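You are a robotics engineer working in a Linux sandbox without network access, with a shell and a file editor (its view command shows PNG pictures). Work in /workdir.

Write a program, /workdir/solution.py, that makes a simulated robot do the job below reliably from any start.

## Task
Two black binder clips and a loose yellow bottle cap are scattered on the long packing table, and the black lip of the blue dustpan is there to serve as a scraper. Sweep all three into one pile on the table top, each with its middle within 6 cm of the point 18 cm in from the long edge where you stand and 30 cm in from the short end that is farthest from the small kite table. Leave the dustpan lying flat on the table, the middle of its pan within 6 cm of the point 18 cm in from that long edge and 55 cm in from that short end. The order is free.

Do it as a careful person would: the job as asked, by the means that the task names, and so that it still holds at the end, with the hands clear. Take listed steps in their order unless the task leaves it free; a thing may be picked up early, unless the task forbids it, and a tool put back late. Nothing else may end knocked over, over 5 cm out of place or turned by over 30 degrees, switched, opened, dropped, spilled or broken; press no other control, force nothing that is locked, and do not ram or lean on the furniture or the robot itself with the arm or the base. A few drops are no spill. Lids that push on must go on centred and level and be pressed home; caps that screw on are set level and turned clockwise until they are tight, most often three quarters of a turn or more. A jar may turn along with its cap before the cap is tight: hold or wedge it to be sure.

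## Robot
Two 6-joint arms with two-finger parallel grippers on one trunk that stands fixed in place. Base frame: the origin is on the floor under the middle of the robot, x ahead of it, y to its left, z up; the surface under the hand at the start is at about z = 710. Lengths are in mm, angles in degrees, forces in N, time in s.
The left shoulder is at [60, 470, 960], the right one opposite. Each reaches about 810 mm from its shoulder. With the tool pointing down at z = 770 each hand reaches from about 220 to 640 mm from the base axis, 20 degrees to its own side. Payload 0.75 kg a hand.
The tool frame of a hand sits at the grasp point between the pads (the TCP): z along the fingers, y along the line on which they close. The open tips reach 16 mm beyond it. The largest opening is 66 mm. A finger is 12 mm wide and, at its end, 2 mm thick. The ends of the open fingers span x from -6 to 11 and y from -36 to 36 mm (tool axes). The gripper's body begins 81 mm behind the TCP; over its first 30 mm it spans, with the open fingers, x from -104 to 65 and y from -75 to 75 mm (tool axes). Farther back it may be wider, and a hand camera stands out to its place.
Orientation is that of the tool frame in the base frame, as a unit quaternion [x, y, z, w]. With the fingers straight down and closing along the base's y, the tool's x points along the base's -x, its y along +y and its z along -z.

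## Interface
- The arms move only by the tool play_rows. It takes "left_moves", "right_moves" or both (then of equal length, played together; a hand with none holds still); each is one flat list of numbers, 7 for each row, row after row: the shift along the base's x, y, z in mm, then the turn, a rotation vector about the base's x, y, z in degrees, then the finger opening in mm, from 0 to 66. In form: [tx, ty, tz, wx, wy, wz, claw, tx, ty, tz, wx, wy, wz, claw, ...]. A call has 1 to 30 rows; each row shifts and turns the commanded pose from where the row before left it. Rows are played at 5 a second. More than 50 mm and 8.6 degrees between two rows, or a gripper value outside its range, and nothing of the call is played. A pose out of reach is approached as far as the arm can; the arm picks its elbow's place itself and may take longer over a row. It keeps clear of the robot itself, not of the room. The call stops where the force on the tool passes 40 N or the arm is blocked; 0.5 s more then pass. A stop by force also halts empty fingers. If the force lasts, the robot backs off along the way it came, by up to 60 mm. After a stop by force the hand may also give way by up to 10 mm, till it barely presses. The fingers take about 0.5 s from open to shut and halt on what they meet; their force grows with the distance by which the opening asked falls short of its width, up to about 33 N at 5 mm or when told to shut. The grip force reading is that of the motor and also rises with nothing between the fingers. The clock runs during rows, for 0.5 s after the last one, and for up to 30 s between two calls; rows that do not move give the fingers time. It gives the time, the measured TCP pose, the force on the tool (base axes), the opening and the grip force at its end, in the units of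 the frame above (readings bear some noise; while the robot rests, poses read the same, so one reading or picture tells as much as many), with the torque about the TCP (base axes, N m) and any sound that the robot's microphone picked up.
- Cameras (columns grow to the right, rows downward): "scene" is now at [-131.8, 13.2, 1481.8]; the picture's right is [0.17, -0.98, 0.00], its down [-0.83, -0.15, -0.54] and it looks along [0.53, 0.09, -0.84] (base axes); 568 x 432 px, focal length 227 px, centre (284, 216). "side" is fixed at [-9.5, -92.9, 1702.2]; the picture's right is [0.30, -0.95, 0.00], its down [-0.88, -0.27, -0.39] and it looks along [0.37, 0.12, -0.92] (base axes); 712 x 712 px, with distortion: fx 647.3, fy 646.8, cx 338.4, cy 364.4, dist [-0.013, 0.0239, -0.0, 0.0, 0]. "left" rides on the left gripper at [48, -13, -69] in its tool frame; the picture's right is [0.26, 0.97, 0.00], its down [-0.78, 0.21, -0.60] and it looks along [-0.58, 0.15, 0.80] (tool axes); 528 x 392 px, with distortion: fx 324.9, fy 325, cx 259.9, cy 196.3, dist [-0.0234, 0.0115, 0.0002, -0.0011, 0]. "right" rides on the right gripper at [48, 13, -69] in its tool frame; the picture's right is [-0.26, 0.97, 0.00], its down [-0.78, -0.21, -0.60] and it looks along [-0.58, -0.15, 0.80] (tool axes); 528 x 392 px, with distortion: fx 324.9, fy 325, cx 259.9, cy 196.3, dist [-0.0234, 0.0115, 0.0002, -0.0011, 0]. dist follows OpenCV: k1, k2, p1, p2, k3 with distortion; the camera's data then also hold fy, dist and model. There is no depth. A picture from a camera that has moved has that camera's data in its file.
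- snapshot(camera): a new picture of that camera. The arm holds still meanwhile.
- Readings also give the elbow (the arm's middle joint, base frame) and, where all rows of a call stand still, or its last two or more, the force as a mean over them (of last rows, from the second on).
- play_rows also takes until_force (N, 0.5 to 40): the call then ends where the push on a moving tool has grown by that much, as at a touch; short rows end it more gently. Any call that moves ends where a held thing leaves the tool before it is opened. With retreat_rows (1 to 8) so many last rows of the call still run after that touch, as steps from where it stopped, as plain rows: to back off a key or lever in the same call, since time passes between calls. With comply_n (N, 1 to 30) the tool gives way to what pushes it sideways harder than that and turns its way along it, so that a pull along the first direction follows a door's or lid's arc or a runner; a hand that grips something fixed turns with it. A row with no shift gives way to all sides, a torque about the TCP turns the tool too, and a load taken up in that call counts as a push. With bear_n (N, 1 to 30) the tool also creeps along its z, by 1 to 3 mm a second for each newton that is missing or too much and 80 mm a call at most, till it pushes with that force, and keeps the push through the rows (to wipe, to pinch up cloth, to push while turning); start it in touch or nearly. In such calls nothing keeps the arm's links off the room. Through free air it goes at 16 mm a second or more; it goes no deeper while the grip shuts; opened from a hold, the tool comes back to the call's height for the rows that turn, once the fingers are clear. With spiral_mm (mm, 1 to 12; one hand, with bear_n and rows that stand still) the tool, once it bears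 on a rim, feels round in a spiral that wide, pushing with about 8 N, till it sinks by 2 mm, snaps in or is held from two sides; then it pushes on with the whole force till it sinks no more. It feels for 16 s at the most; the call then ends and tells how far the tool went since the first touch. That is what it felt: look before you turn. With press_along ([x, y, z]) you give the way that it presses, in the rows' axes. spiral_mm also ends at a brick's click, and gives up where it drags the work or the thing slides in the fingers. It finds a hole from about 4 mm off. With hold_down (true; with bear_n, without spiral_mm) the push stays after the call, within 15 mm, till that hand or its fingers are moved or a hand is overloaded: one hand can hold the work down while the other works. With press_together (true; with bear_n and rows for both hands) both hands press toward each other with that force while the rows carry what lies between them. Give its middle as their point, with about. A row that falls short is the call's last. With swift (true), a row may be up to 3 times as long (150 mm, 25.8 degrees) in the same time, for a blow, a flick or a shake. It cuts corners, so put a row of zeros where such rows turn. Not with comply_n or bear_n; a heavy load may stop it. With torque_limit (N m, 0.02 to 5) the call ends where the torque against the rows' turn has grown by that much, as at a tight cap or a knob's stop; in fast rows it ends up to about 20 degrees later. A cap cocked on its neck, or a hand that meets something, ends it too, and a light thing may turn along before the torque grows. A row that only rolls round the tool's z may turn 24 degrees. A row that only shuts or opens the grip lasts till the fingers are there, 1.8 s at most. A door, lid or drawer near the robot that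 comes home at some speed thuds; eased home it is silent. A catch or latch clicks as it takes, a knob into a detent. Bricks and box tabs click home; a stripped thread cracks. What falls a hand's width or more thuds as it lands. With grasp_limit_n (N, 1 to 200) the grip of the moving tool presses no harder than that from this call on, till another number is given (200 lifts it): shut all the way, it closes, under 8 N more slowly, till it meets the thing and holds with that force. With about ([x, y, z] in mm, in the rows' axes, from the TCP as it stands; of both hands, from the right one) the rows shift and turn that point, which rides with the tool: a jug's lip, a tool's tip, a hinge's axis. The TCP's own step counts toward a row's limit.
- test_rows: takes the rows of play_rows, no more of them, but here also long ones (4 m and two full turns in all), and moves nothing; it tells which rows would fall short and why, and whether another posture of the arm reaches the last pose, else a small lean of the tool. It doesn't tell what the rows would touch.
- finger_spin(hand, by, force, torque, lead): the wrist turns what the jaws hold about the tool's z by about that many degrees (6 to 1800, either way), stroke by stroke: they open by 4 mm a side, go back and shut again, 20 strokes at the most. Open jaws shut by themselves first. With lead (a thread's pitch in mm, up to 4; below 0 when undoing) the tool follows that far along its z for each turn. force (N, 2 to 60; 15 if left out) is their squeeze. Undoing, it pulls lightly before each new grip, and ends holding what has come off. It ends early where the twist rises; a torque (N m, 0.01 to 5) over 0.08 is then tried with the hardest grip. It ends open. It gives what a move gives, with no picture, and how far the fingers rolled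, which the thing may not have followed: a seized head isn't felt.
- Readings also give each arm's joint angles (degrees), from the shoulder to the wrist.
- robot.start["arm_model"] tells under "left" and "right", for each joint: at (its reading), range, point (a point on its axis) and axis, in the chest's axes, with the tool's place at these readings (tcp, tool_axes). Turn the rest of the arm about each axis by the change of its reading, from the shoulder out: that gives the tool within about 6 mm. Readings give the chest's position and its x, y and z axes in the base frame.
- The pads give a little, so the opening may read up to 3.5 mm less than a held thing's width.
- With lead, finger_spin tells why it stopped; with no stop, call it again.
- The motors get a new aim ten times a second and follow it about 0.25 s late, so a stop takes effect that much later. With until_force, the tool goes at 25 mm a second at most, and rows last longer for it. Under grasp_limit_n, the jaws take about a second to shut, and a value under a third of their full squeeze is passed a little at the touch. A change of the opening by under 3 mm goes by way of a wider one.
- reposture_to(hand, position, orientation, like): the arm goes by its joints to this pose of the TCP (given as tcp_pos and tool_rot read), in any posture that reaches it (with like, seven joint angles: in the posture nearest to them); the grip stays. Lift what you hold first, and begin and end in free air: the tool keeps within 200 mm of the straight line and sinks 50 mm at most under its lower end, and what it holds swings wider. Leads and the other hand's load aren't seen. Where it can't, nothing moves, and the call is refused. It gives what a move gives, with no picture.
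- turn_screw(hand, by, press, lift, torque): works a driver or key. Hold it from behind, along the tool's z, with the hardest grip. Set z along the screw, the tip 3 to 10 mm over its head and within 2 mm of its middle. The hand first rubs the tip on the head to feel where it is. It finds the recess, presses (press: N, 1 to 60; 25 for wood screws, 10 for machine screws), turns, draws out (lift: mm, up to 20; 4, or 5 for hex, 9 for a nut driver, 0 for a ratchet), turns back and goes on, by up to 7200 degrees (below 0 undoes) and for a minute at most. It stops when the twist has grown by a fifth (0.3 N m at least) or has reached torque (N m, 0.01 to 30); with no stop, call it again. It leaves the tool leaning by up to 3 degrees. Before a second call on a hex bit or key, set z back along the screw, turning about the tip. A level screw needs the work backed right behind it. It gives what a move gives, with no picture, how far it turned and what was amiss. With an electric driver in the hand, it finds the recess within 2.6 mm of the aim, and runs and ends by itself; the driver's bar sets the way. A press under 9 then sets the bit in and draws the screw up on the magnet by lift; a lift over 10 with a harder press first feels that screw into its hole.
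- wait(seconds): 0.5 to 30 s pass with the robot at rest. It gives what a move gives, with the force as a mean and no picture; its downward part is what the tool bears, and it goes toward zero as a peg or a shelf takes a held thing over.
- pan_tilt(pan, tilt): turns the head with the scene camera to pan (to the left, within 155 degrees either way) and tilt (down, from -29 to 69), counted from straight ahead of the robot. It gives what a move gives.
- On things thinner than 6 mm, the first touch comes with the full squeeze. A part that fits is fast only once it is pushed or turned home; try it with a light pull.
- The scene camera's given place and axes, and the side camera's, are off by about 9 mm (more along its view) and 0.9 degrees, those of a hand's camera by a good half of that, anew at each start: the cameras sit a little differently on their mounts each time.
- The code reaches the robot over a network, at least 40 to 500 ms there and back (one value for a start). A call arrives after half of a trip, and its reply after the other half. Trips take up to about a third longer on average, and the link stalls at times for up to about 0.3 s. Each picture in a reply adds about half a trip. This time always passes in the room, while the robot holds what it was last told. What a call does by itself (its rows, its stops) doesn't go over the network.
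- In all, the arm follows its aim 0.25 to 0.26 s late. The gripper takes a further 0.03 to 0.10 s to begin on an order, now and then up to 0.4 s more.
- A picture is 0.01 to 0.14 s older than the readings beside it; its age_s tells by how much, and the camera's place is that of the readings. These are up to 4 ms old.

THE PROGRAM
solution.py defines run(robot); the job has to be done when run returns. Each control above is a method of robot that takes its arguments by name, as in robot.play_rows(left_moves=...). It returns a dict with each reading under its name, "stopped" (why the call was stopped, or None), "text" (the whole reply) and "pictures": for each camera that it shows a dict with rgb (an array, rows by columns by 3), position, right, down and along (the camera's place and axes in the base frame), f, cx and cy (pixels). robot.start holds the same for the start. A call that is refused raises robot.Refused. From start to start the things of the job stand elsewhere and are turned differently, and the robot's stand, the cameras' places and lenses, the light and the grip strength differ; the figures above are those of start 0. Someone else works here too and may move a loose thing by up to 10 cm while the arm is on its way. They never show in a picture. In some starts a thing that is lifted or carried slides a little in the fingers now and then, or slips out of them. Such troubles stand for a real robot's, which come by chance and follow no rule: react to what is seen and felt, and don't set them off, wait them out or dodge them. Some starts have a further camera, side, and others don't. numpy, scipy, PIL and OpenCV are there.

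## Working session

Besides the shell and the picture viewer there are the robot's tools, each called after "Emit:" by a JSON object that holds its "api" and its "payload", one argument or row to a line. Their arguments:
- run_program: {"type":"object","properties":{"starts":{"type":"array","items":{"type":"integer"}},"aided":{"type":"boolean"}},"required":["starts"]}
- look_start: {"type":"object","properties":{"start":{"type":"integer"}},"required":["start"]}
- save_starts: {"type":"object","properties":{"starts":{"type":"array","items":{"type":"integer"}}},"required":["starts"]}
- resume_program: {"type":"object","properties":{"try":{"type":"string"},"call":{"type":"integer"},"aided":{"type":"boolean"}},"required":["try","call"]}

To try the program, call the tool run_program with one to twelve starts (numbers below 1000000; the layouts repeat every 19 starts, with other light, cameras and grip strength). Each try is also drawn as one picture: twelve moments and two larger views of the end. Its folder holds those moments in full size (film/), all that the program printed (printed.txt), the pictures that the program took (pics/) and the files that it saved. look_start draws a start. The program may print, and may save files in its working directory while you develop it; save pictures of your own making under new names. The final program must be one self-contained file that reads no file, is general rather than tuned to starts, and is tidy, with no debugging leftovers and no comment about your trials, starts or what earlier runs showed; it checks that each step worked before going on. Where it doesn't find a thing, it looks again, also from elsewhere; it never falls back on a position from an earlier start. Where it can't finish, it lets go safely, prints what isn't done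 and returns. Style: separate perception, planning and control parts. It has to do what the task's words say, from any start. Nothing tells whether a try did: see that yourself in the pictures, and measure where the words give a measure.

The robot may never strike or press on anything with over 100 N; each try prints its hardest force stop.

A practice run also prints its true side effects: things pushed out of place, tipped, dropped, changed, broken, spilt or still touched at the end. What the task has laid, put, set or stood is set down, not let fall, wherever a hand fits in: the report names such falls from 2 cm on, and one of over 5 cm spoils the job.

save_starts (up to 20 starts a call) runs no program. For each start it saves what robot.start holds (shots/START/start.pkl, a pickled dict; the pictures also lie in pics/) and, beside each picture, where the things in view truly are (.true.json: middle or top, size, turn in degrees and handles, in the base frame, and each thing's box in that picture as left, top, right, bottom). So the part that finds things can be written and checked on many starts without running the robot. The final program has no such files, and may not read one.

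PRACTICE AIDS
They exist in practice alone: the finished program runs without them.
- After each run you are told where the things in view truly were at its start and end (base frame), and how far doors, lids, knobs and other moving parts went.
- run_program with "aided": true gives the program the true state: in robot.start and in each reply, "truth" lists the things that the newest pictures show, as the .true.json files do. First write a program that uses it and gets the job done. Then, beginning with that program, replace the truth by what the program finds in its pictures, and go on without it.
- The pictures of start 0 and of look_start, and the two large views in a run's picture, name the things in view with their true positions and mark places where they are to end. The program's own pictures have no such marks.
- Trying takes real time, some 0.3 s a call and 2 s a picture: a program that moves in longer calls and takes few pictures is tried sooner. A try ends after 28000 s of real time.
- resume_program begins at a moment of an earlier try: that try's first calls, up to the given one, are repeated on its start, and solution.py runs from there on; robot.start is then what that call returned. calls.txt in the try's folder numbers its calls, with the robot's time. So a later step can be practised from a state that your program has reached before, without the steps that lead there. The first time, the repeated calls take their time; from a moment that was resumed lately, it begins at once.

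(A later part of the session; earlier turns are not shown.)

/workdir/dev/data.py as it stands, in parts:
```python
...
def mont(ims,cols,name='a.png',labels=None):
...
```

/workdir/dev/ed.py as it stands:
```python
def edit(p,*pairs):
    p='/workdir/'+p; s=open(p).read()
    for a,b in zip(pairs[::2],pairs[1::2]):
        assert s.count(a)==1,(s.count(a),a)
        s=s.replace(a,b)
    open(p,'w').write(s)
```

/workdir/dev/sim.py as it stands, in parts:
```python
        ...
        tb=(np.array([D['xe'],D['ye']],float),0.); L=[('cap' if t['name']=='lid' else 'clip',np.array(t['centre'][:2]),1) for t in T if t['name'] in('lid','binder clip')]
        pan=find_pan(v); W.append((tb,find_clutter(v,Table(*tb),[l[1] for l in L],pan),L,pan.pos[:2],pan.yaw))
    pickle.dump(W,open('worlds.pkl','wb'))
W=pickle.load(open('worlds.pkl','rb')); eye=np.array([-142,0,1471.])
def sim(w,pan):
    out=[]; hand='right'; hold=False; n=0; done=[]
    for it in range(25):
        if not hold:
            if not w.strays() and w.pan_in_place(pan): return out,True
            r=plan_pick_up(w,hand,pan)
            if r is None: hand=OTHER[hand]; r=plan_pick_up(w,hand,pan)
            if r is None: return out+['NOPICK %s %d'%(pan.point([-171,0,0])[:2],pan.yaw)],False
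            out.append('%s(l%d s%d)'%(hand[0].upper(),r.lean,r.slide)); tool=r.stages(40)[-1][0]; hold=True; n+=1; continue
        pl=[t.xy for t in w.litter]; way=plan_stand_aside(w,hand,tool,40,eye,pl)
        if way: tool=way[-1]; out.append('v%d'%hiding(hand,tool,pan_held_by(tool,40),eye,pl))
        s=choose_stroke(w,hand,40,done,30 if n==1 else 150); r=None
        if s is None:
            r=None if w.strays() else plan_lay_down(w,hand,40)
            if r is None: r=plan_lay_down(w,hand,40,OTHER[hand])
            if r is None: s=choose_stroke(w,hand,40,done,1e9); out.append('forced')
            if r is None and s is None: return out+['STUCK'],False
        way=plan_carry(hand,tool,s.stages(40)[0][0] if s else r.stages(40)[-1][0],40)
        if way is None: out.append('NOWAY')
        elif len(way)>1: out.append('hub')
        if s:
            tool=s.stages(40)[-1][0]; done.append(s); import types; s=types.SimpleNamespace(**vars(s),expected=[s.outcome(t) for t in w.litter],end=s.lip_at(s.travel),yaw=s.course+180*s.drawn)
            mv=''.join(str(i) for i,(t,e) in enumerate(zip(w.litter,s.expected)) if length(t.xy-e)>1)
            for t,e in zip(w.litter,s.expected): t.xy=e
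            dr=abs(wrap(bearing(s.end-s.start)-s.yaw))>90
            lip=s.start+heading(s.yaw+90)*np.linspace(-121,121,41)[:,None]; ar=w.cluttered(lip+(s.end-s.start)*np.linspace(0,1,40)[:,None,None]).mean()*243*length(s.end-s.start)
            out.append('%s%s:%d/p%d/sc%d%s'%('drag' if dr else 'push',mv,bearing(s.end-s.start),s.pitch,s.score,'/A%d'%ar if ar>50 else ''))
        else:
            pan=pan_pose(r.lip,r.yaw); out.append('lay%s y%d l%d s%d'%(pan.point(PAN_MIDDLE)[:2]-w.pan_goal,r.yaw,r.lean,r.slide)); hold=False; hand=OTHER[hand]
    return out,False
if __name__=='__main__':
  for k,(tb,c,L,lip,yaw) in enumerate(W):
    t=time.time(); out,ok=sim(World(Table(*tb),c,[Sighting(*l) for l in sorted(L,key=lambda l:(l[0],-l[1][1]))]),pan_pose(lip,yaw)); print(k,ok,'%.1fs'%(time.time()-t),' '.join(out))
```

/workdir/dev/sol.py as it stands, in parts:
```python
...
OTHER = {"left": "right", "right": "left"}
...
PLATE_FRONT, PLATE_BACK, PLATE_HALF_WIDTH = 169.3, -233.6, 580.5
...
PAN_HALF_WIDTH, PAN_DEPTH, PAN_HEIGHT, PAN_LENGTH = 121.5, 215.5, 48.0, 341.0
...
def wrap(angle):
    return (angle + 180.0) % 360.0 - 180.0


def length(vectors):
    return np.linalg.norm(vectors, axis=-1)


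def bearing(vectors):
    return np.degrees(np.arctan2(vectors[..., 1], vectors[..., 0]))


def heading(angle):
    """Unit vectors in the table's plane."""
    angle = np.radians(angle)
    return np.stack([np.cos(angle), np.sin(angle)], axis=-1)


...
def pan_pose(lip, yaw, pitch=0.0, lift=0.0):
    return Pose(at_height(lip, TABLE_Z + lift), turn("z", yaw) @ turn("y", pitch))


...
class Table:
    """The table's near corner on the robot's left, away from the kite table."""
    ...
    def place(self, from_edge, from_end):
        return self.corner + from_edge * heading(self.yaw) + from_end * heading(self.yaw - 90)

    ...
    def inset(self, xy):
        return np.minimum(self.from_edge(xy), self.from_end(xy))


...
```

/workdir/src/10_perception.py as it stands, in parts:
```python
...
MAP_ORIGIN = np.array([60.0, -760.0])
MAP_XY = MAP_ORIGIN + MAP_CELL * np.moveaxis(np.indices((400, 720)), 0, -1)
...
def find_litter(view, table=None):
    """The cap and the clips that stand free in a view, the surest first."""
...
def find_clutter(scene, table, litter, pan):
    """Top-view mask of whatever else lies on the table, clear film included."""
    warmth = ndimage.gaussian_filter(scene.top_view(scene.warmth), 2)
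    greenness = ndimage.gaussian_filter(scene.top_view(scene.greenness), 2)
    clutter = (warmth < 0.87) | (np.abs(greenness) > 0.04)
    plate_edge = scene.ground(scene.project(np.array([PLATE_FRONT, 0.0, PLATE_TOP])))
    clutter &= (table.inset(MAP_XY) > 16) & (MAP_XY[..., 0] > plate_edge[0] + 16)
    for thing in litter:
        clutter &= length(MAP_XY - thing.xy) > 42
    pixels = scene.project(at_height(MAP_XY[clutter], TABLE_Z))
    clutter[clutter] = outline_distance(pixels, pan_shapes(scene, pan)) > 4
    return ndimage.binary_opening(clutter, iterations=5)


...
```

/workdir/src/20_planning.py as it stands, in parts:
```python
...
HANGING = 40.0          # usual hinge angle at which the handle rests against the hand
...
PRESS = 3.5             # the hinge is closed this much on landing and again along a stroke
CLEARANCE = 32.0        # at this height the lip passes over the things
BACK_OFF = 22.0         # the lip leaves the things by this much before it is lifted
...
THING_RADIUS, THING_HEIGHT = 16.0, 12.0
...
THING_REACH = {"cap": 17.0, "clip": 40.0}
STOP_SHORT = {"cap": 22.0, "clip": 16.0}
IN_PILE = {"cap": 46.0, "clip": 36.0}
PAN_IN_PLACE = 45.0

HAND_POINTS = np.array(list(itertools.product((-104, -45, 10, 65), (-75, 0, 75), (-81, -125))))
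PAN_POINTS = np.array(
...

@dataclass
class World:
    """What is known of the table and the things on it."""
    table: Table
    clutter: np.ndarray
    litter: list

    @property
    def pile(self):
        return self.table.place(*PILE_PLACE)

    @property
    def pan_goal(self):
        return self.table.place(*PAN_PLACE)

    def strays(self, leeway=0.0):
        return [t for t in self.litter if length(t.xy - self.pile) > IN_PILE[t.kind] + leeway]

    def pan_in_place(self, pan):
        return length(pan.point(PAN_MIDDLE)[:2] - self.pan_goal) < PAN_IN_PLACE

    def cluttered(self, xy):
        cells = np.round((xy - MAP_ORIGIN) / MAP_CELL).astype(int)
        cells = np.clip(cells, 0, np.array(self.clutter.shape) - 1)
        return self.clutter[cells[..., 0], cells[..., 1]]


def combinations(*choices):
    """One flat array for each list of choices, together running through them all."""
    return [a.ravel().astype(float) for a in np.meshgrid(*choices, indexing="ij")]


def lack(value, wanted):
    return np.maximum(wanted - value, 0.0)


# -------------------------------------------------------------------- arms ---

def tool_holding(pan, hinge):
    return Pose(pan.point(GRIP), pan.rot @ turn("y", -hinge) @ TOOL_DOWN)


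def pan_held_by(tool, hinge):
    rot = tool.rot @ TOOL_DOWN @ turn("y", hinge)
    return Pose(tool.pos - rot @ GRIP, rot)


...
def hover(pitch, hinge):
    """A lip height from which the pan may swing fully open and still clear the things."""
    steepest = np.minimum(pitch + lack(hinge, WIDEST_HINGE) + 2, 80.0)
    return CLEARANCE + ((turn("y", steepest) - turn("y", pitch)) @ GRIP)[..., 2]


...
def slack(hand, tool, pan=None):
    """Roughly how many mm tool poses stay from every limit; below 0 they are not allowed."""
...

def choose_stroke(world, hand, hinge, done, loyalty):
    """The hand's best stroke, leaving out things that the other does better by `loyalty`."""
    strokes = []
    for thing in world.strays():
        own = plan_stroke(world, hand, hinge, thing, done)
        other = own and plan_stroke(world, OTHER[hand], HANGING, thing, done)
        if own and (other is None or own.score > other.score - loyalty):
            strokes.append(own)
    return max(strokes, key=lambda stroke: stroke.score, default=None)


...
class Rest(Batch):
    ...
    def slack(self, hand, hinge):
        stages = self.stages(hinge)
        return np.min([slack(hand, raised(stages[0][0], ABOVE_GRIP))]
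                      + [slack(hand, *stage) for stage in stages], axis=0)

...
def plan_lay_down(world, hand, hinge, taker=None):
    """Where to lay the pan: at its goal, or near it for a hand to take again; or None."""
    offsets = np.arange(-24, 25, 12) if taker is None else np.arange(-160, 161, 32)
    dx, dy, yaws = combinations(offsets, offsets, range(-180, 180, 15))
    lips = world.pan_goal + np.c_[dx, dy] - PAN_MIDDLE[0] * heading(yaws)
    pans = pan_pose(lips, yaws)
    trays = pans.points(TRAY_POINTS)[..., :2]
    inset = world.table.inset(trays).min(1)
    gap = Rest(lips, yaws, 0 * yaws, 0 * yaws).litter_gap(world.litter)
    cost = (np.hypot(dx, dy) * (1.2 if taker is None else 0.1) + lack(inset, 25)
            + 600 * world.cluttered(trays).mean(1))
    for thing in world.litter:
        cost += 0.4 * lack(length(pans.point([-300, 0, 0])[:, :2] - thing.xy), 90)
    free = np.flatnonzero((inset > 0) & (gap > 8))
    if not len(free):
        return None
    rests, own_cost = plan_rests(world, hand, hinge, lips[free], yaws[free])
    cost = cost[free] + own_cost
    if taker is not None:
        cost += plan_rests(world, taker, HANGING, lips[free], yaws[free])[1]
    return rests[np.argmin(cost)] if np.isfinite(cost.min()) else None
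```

View /workdir/pics/a.png

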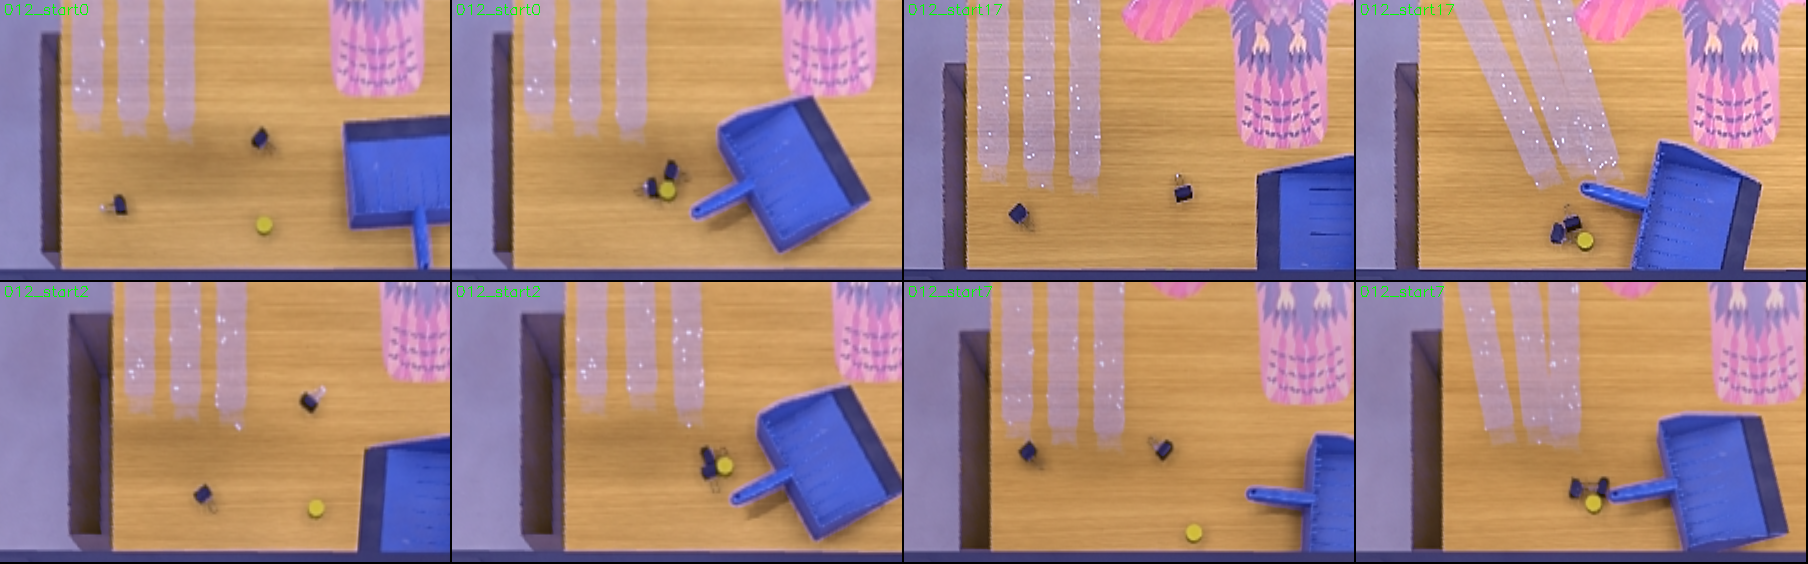

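```bash
cd /workdir/dev && python - <<'E'
from ed import edit
P='src/20_planning.py'
s=open('/workdir/'+P).read()
a=s.index('@dataclass\nclass Stroke'); b=s.index('def choose_stroke')
s=s[:a]+'''@dataclass
class Stroke(Batch):
    """One straight pass of the lip over the table."""
    start: np.ndarray
    course: np.ndarray  # the way that the lip moves
    front: np.ndarray   # the way that its leading side faces
    travel: np.ndarray
    drawn: np.ndarray   # 1 if the hand goes ahead of the lip, 0 if it pushes it
    pitch: np.ndarray
    score: np.ndarray

    def lip_at(self, travel):
        return self.start + np.asarray(travel)[..., None] * heading(self.course)

    def landing_points(self, sideways):
        return self.start[..., None, :] + heading(self.front + 90)[..., None, :] * sideways[:, None]

    @property
    def overhang(self):
        """The pan's underside meets a thing this much sooner than the lip's edge."""
        return THING_HEIGHT / np.tan(np.radians(self.pitch))

    def stages(self, hinge):
        """Pairs of tool and pan poses: 3 to land, 3 to sweep, 3 to back off and lift."""
        # Near the plate, the lip comes down from farther out and passes under it.
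        nearest = self.landing_points(np.array([-1, 1]) * PAN_HALF_WIDTH)[..., 0].min(-1)
        above = self.start + np.multiply.outer(lack(nearest, PLATE_FRONT + 50), [1, 0])
        pressed, clear = hinge - 2 * PRESS, self.lip_at(self.travel - BACK_OFF)
        # A drawn lip would swing on into the things if lifted before the hinge is open.
        lifted = np.where(self.drawn > 0, max(hinge, HANGING), pressed)
        stages = []
        for lip, lift, angle, if_stuck in (
                (above, hover(self.pitch, hinge), hinge, hinge),
                (self.start, CLEARANCE, hinge, hinge),
                (self.start, 0.0, hinge, hinge),
                (self.start, 0.0, hinge - PRESS, hinge - PRESS),
                (self.lip_at(self.travel / 2), 0.0, hinge - 1.5 * PRESS, hinge - 1.5 * PRESS),
                (self.lip_at(self.travel), 0.0, pressed, pressed),
                (clear, 0.0, pressed, pressed),
                (clear, 0.0, lifted, pressed),
                (clear, hover(self.pitch, lifted), lifted, pressed)):
            tool = tool_holding(pan_pose(lip, self.front + 180 * self.drawn, self.pitch, lift), angle)
            stages.append((tool, pan_held_by(tool, if_stuck)))
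        return stages

    def relation(self, thing, travel=0.0):
        """How far a thing lies ahead of the lip, and how far beside its nearer end."""
        away = thing.xy - self.lip_at(travel)
        return ((away * heading(self.front)).sum(-1),
                np.abs((away * heading(self.front + 90)).sum(-1)) - PAN_HALF_WIDTH)

    def meeting(self, thing):
        """How far a thing is shoved, and how far beside the lip's end it is met."""
        ahead, _ = self.relation(thing)
        gap = ahead - THING_RADIUS - self.drawn * self.overhang
        free_run = gap / np.cos(np.radians(self.front - self.course))
        _, beside = self.relation(thing, free_run)
        return lack(free_run, self.travel) * ((ahead > 0) & (beside < 28)), beside

    def outcome(self, thing):
        return thing.xy + self.meeting(thing)[0][..., None] * heading(self.course)


def work_left(world, thing, xy):
    """A cost for a thing lying at xy: one more stroke unless it is well inside the pile."""
    distance = length(xy - world.pile)
    outside = np.clip((distance - IN_PILE[thing.kind] + 14) / 14, 0, 1)
    awkward = lack(xy[..., 0], PLATE_FRONT + 100) + lack(world.table.inset(xy), 90)
    hemmed_in = np.mean([world.clutter_at(xy + radius * heading(angle)) > 0
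                         for radius in (30, 60) for angle in range(0, 360, 45)], axis=0)
    return 0.6 * distance + 90 * outside + 2 * awkward + 80 * hemmed_in


def candidate_strokes(world, target):
    to_pile = world.pile - target.xy
    veer, skew, share, offset, pitch, drawn = combinations(
        (0, -7, 7, -16, 16, -28, 28, -42, 42, -55, 55, -68, 68), (0, -11, 11, -21, 21),
        (1, 0.65, 0.35), (0, -35, 35, -60, 60, -80, 80), (31, 39, 47, 55), (0, 1))
    course = bearing(to_pile) + veer
    run_up = THING_REACH[target.kind] + 18.0
    travel = run_up - THING_RADIUS + share * (heading(course) @ to_pile - STOP_SHORT[target.kind])
    score = -0.004 * offset ** 2 - 0.06 * (pitch - 44 + 5 * drawn) ** 2 - np.abs(skew)
    strokes = Stroke(target.xy + heading(course + skew + 90) * offset[:, None],
                     course, course + skew, travel, drawn, pitch, score)
    strokes.start = strokes.lip_at(-run_up - drawn * strokes.overhang)
    return strokes


def litter_score(world, strokes, thing, is_target):
    """What strokes gain or spoil for one thing; -inf where they must not be made."""
    ahead, beside = strokes.relation(thing)
    under_pan = (ahead > 0) == (strokes.drawn > 0)
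    landing = np.hypot(lack(under_pan * strokes.overhang, np.abs(ahead)), np.maximum(beside, 0))
    shove, beside = strokes.meeting(thing)
    grazed = (shove > 0) & (beside > -30)
    farthest = strokes.outcome(thing)
    after = np.where(grazed[:, None], thing.xy, farthest)
    score = (work_left(world, thing, thing.xy) - work_left(world, thing, after)
             - 4 * lack(landing, THING_REACH[thing.kind] + 12) - grazed * np.minimum(shove, 40))
    allowed = ((landing > 25)
               & (world.table.inset(farthest) >= min(70, world.table.inset(thing.xy) - 5))
               & (farthest[:, 0] >= min(PLATE_FRONT + 80, thing.xy[0] - 5)))
    if is_target:
        allowed &= length(after - world.pile) < length(thing.xy - world.pile) - 10
    return np.where(allowed, score, -np.inf)


def table_score(world, strokes):
    """Penalties for meeting other things and for a pan beyond the table's edge.

    A lip that lands on a flat thing only rubs it; one that runs into it shoves it along.
    """
    sideways = np.r_[-136, np.linspace(-125, 125, 17), 136]
    within = np.where(np.abs(sideways) < 130, 1.0, 0.25)
    lip, progress = strokes.landing_points(sideways), np.linspace(0, 1, 12)[:, None]
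    way = strokes.lip_at(strokes.travel) - strokes.start
    met = world.clutter_at(lip[:, None] + way[:, None, None] * progress[..., None])
    run_into = (met & ~np.bitwise_or.reduce(met[:, :1, 1:-1], axis=2, keepdims=True)) > 0
    shoved = (run_into * within * (1.05 - progress)).max((1, 2)) * strokes.travel
    rubbed = ((met > 0) * within).mean(1).max(1) * strokes.travel
    overboard = (world.table.inset(lip) < 8).mean(1)
    weight = strokes.start + heading(strokes.front) * np.where(strokes.drawn > 0, 100, -100)[:, None]
    score = -1.0 * shoved - 0.35 * rubbed - 25 * overboard - 0.3 * lack(world.table.inset(weight), 30)
    return np.where((overboard < 0.6) | (strokes.drawn > 0), score, -np.inf)


def plan_stroke(strokes, hand, hinge):
    """The best of the rated strokes that a hand can make, or None."""
    best, order = None, np.argsort(-strokes.score)
    for first in range(0, len(order), 600):
        some = strokes[order[first:first + 600]]
        if best is not None and best.score >= some.score[0]:
            break
        room = np.min([slack(hand, *stage) for stage in some.stages(hinge)], axis=0)
        some.score = np.where(room >= 0, some.score - lack(room, 20), -np.inf)
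        if some.score.max() > (-np.inf if best is None else best.score):
            best = some[np.argmax(some.score)]
    return best


def rated_strokes(world, target, failed):
    """Strokes that bring a thing nearer to the pile; those like a failed one rate lower."""
    strokes = candidate_strokes(world, target)
    for thing in world.litter:
        strokes.score += litter_score(world, strokes, thing, thing is target)
        strokes = strokes[np.isfinite(strokes.score)]
    strokes.score += table_score(world, strokes)
    for earlier in failed:
        strokes.score -= 25 * ((strokes.drawn == earlier.drawn)
                               & (np.abs(wrap(strokes.front - earlier.front)) < 25)
                               & (length(strokes.start - earlier.start) < 80))
    return strokes[strokes.score > WORST_SCORE]


'''+s[b:]
open('/workdir/'+P,'w').write(s)
edit(P,'''        own = plan_stroke(world, hand, hinge, thing, done)
        other = own and plan_stroke(world, OTHER[hand], HANGING, thing, done)
''','''        rated = rated_strokes(world, thing, done)
        own = plan_stroke(rated, hand, hinge)
        other = own and plan_stroke(rated[rated.score >= own.score + loyalty], OTHER[hand], HANGING)
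''','    def cluttered(self, xy):\n','    def clutter_at(self, xy):\n','world.cluttered(trays).mean(1))','(world.clutter_at(trays) > 0).mean(1))',
'PAN_IN_PLACE = 45.0\n','PAN_IN_PLACE = 45.0\nWORST_SCORE = -120.0\n')
edit('src/10_perception.py','"""Top-view mask of whatever else lies on the table, clear film included."""','"""A top view of whatever else lies on the table, clear film included: a bit for each thing."""',
'''    return ndimage.binary_opening(clutter, iterations=5)
''','''    labels, _ = ndimage.label(ndimage.binary_opening(clutter, np.ones((10, 10))))
    return np.where(labels > 0, 1 << (labels % 30), 0)
''','length(MAP_XY - thing.xy) > 42','length(MAP_XY - thing.xy) > 30')
s=open('sim.py').read()
s=s.replace("[l[1] for l in L]","find_litter(v,Table(*tb))")
a=s.index("        if s:\n"); b=s.index("        else:\n            pan=")
s=s[:a]+'''        if s:
            tool=s.stages(40)[-1][0]; E=[s.outcome(t) for t in w.litter]; DR.append((hand,s))
            mv=''.join(str(i) for i,(t,e) in enumerate(zip(w.litter,E)) if length(t.xy-e)>1)
            for t,e in zip(w.litter,E): t.xy=e
            out.append('%s%s:%d%s/p%d/sc%d/T%d'%('drag' if s.drawn else 'push',mv,wrap(s.course),'k%d'%round(s.front-s.course) if abs(s.front-s.course)>1 else '',s.pitch,s.score,-table_score(w,s[None])[0]))
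'''+s[b:]
s=s.replace("def sim(","DR=[]\ndef sim(").replace("if __name__=='__main__':\n","if __name__=='__main__':\n  ims=[]\n")
s+='''    im=np.full(c.shape+(3,),255,np.uint8); im[Table(*tb).inset(MAP_XY)>0]=(230,200,150); im[c>0]=(170,170,220); im[MAP_XY[...,0]<169]//=2
    px=lambda p:np.round((np.array(p)-MAP_ORIGIN)/2).astype(np.int32)[...,::-1]
    for l in L: cv2.circle(im,px(l[1]).tolist(),7,(0,0,0),-1)
    cv2.circle(im,px(Table(*tb).place(180,300)).tolist(),30,(0,150,0))
    for h,s in DR:
        e=s.landing_points(np.array([-121.5,121.5])); d=s.lip_at(s.travel)-s.start; col=(255,0,0) if h=='right' else (0,0,255)
        cv2.polylines(im,[px([e[0],e[1],e[1]+d,e[0]+d]).copy()],True,col); cv2.polylines(im,[px(e).copy()],False,col,2)
    DR.clear(); ims.append(im[::-1,::-1][90:,50:490])
  mont(ims,4,labels=range(19))
'''
open('sim.py','w').write(s)
E
rm worlds.pkl; ./build.sh dev; python sim.py
```

```text
0 True 2.9s R(l8 s0) push02:60k11/p39/sc123/T0 v0 lay[0. 0.] y-60 l8 s0 L(l16 s0) v0 drag1:-77/p39/sc180/T5 v0 drag2:153/p39/sc139/T0 v0 lay[0. 0.] y-60 l16 s0
1 True 2.4s R(l8 s0) push02:136/p55/sc157/T0 drag0:46k-21/p55/sc103/T0 v0 lay[64. 64.] y-45 l8 s0 L(l24 s0) v0 hub drag1:-11/p39/sc200/T10 v0 hub lay[0. 0.] y-75 l24 s0
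2 True 2.7s R(l8 s35) drag2:143k11/p39/sc160/T0 v0 push0:60/p55/sc124/T0 v0 lay[ 0. 32.] y-60 l8 s0 L(l24 s0) v0 drag1:-59k-11/p55/sc111/T5 v0 hub lay[ 0. 24.] y-60 l24 s0
3 True 2.7s R(l8 s0) push02:118/p31/sc185/T0 lay[ 32. -32.] y-75 l0 s0 L(l24 s0) drag0:36/p39/sc163/T7 v0 drag1:-101k11/p39/sc161/T0 v0 lay[0. 0.] y-60 l16 s0
4 True 2.7s R(l0 s70) push02:123k11/p47/sc183/T0 hub lay[0. 0.] y-90 l8 s0 L(l24 s0) drag0:57/p31/sc140/T1 v0 push1:-122/p47/sc138/T26 lay[0. 0.] y-75 l24 s35
5 True 2.9s R(l8 s0) lay[0. 0.] y-90 l-15 s0 L(l24 s0) v1 drag1:-70/p47/sc182/T3 v0 drag0:53/p39/sc151/T6 v0 drag2:-175/p39/sc125/T27 v0 lay[0. 0.] y-60 l16 s0
6 True 2.3s R(l8 s0) lay[  0. -96.] y-60 l8 s0 L(l16 s0) v0 drag2:130k-21/p31/sc190/T0 v0 drag1:-56/p39/sc153/T7 v0 drag0:53/p39/sc151/T6 v0 lay[0. 0.] y-60 l8 s0
7 True 2.6s R(l8 s35) drag2:158k21/p39/sc109/T0 v0 lay[0. 0.] y-90 l8 s0 L(l24 s0) drag0:60/p31/sc135/T1 v0 push1:-109k-11/p47/sc109/T65 lay[0. 0.] y-75 l24 s35
8 True 2.5s R(l8 s0) push0:60k11/p47/sc122/T0 v0 drag2:141k21/p39/sc113/T0 v0 lay[0. 0.] y-60 l8 s0 L(l24 s0) drag1:-74k11/p55/sc235/T18 v0 lay[0. 0.] y-60 l24 s0
9 True 2.6s R(l8 s0) push02:124/p47/sc169/T0 hub lay[0. 0.] y-75 l8 s0 L(l24 s0) hub drag1:-37k21/p47/sc284/T22 v0 drag0:42/p39/sc157/T7 v0 lay[0. 0.] y-60 l24 s0
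10 True 2.5s R(l8 s35) push02:134/p47/sc133/T0 lay[0. 0.] y-90 l8 s0 L(l24 s0) drag0:58/p31/sc142/T1 v0 push1:-107k-11/p47/sc107/T0 lay[0. 0.] y-75 l24 s35
11 True 2.6s R(l8 s0) drag2:149k21/p31/sc128/T0 v0 push02:60k11/p47/sc123/T0 v0 lay[0. 0.] y-60 l8 s0 L(l24 s0) drag1:-101k11/p47/sc176/T0 v0 lay[0. 0.] y-60 l24 s0
12 True 2.8s R(l8 s35) drag2:140k21/p47/sc53/T8 v0 push02:60k11/p39/sc238/T0 v0 lay[0. 0.] y-60 l8 s0 L(l16 s0) drag1:-91/p39/sc157/T8 v0 lay[0. 0.] y-60 l16 s0
13 True 2.1s R(l8 s35) lay[  0. -32.] y-90 l0 s0 L(l24 s0) v0 drag1:-71/p47/sc198/T14 v0 hub drag2:132k-21/p31/sc159/T0 v0 drag0:53/p39/sc151/T6 v0 lay[0. 0.] y-60 l16 s0
14 True 2.3s R(l0 s0) drag2:133k21/p31/sc162/T0 v0 push0:60/p55/sc124/T0 v0 lay[ 0. 32.] y-60 l8 s0 L(l24 s0) v0 drag1:-64/p55/sc197/T42 v0 hub lay[ 0. 24.] y-60 l24 s0
15 True 2.2s R(l8 s0) lay[ -0. -32.] y-30 l8 s0 L(l24 s0) v0 drag1:-24k21/p47/sc197/T25 v0 drag0:53/p39/sc151/T6 v0 drag2:138/p39/sc148/T3 v0 lay[0. 0.] y-60 l16 s0
16 True 2.4s R(l8 s35) lay[0. 0.] y-90 l8 s0 L(l24 s0) v0 drag2:-176/p39/sc147/T39 v0 drag1:-66/p47/sc146/T106 v0 drag0:60/p31/sc135/T1 v0 lay[0. 0.] y-75 l24 s35
17 True 2.7s R(l8 s35) push2:127k-21/p31/sc141/T0 lay[ 32. -32.] y-90 l8 s35 L(l24 s35) drag0:46/p39/sc209/T0 v0 push1:-169/p47/sc-2/T9 drag1:-84k21/p47/sc54/T85 v0 lay[ 0. -0.] y-105 l24 s70
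18 True 2.2s R(l0 s0) hub lay[  0. -32.] y-90 l0 s0 L(l24 s0) v0 drag1:-39k21/p47/sc156/T10 v0 drag2:136k-21/p31/sc152/T0 v0 drag0:53/p39/sc151/T6 v0 lay[0. 0.] y-60 l16 s0
```

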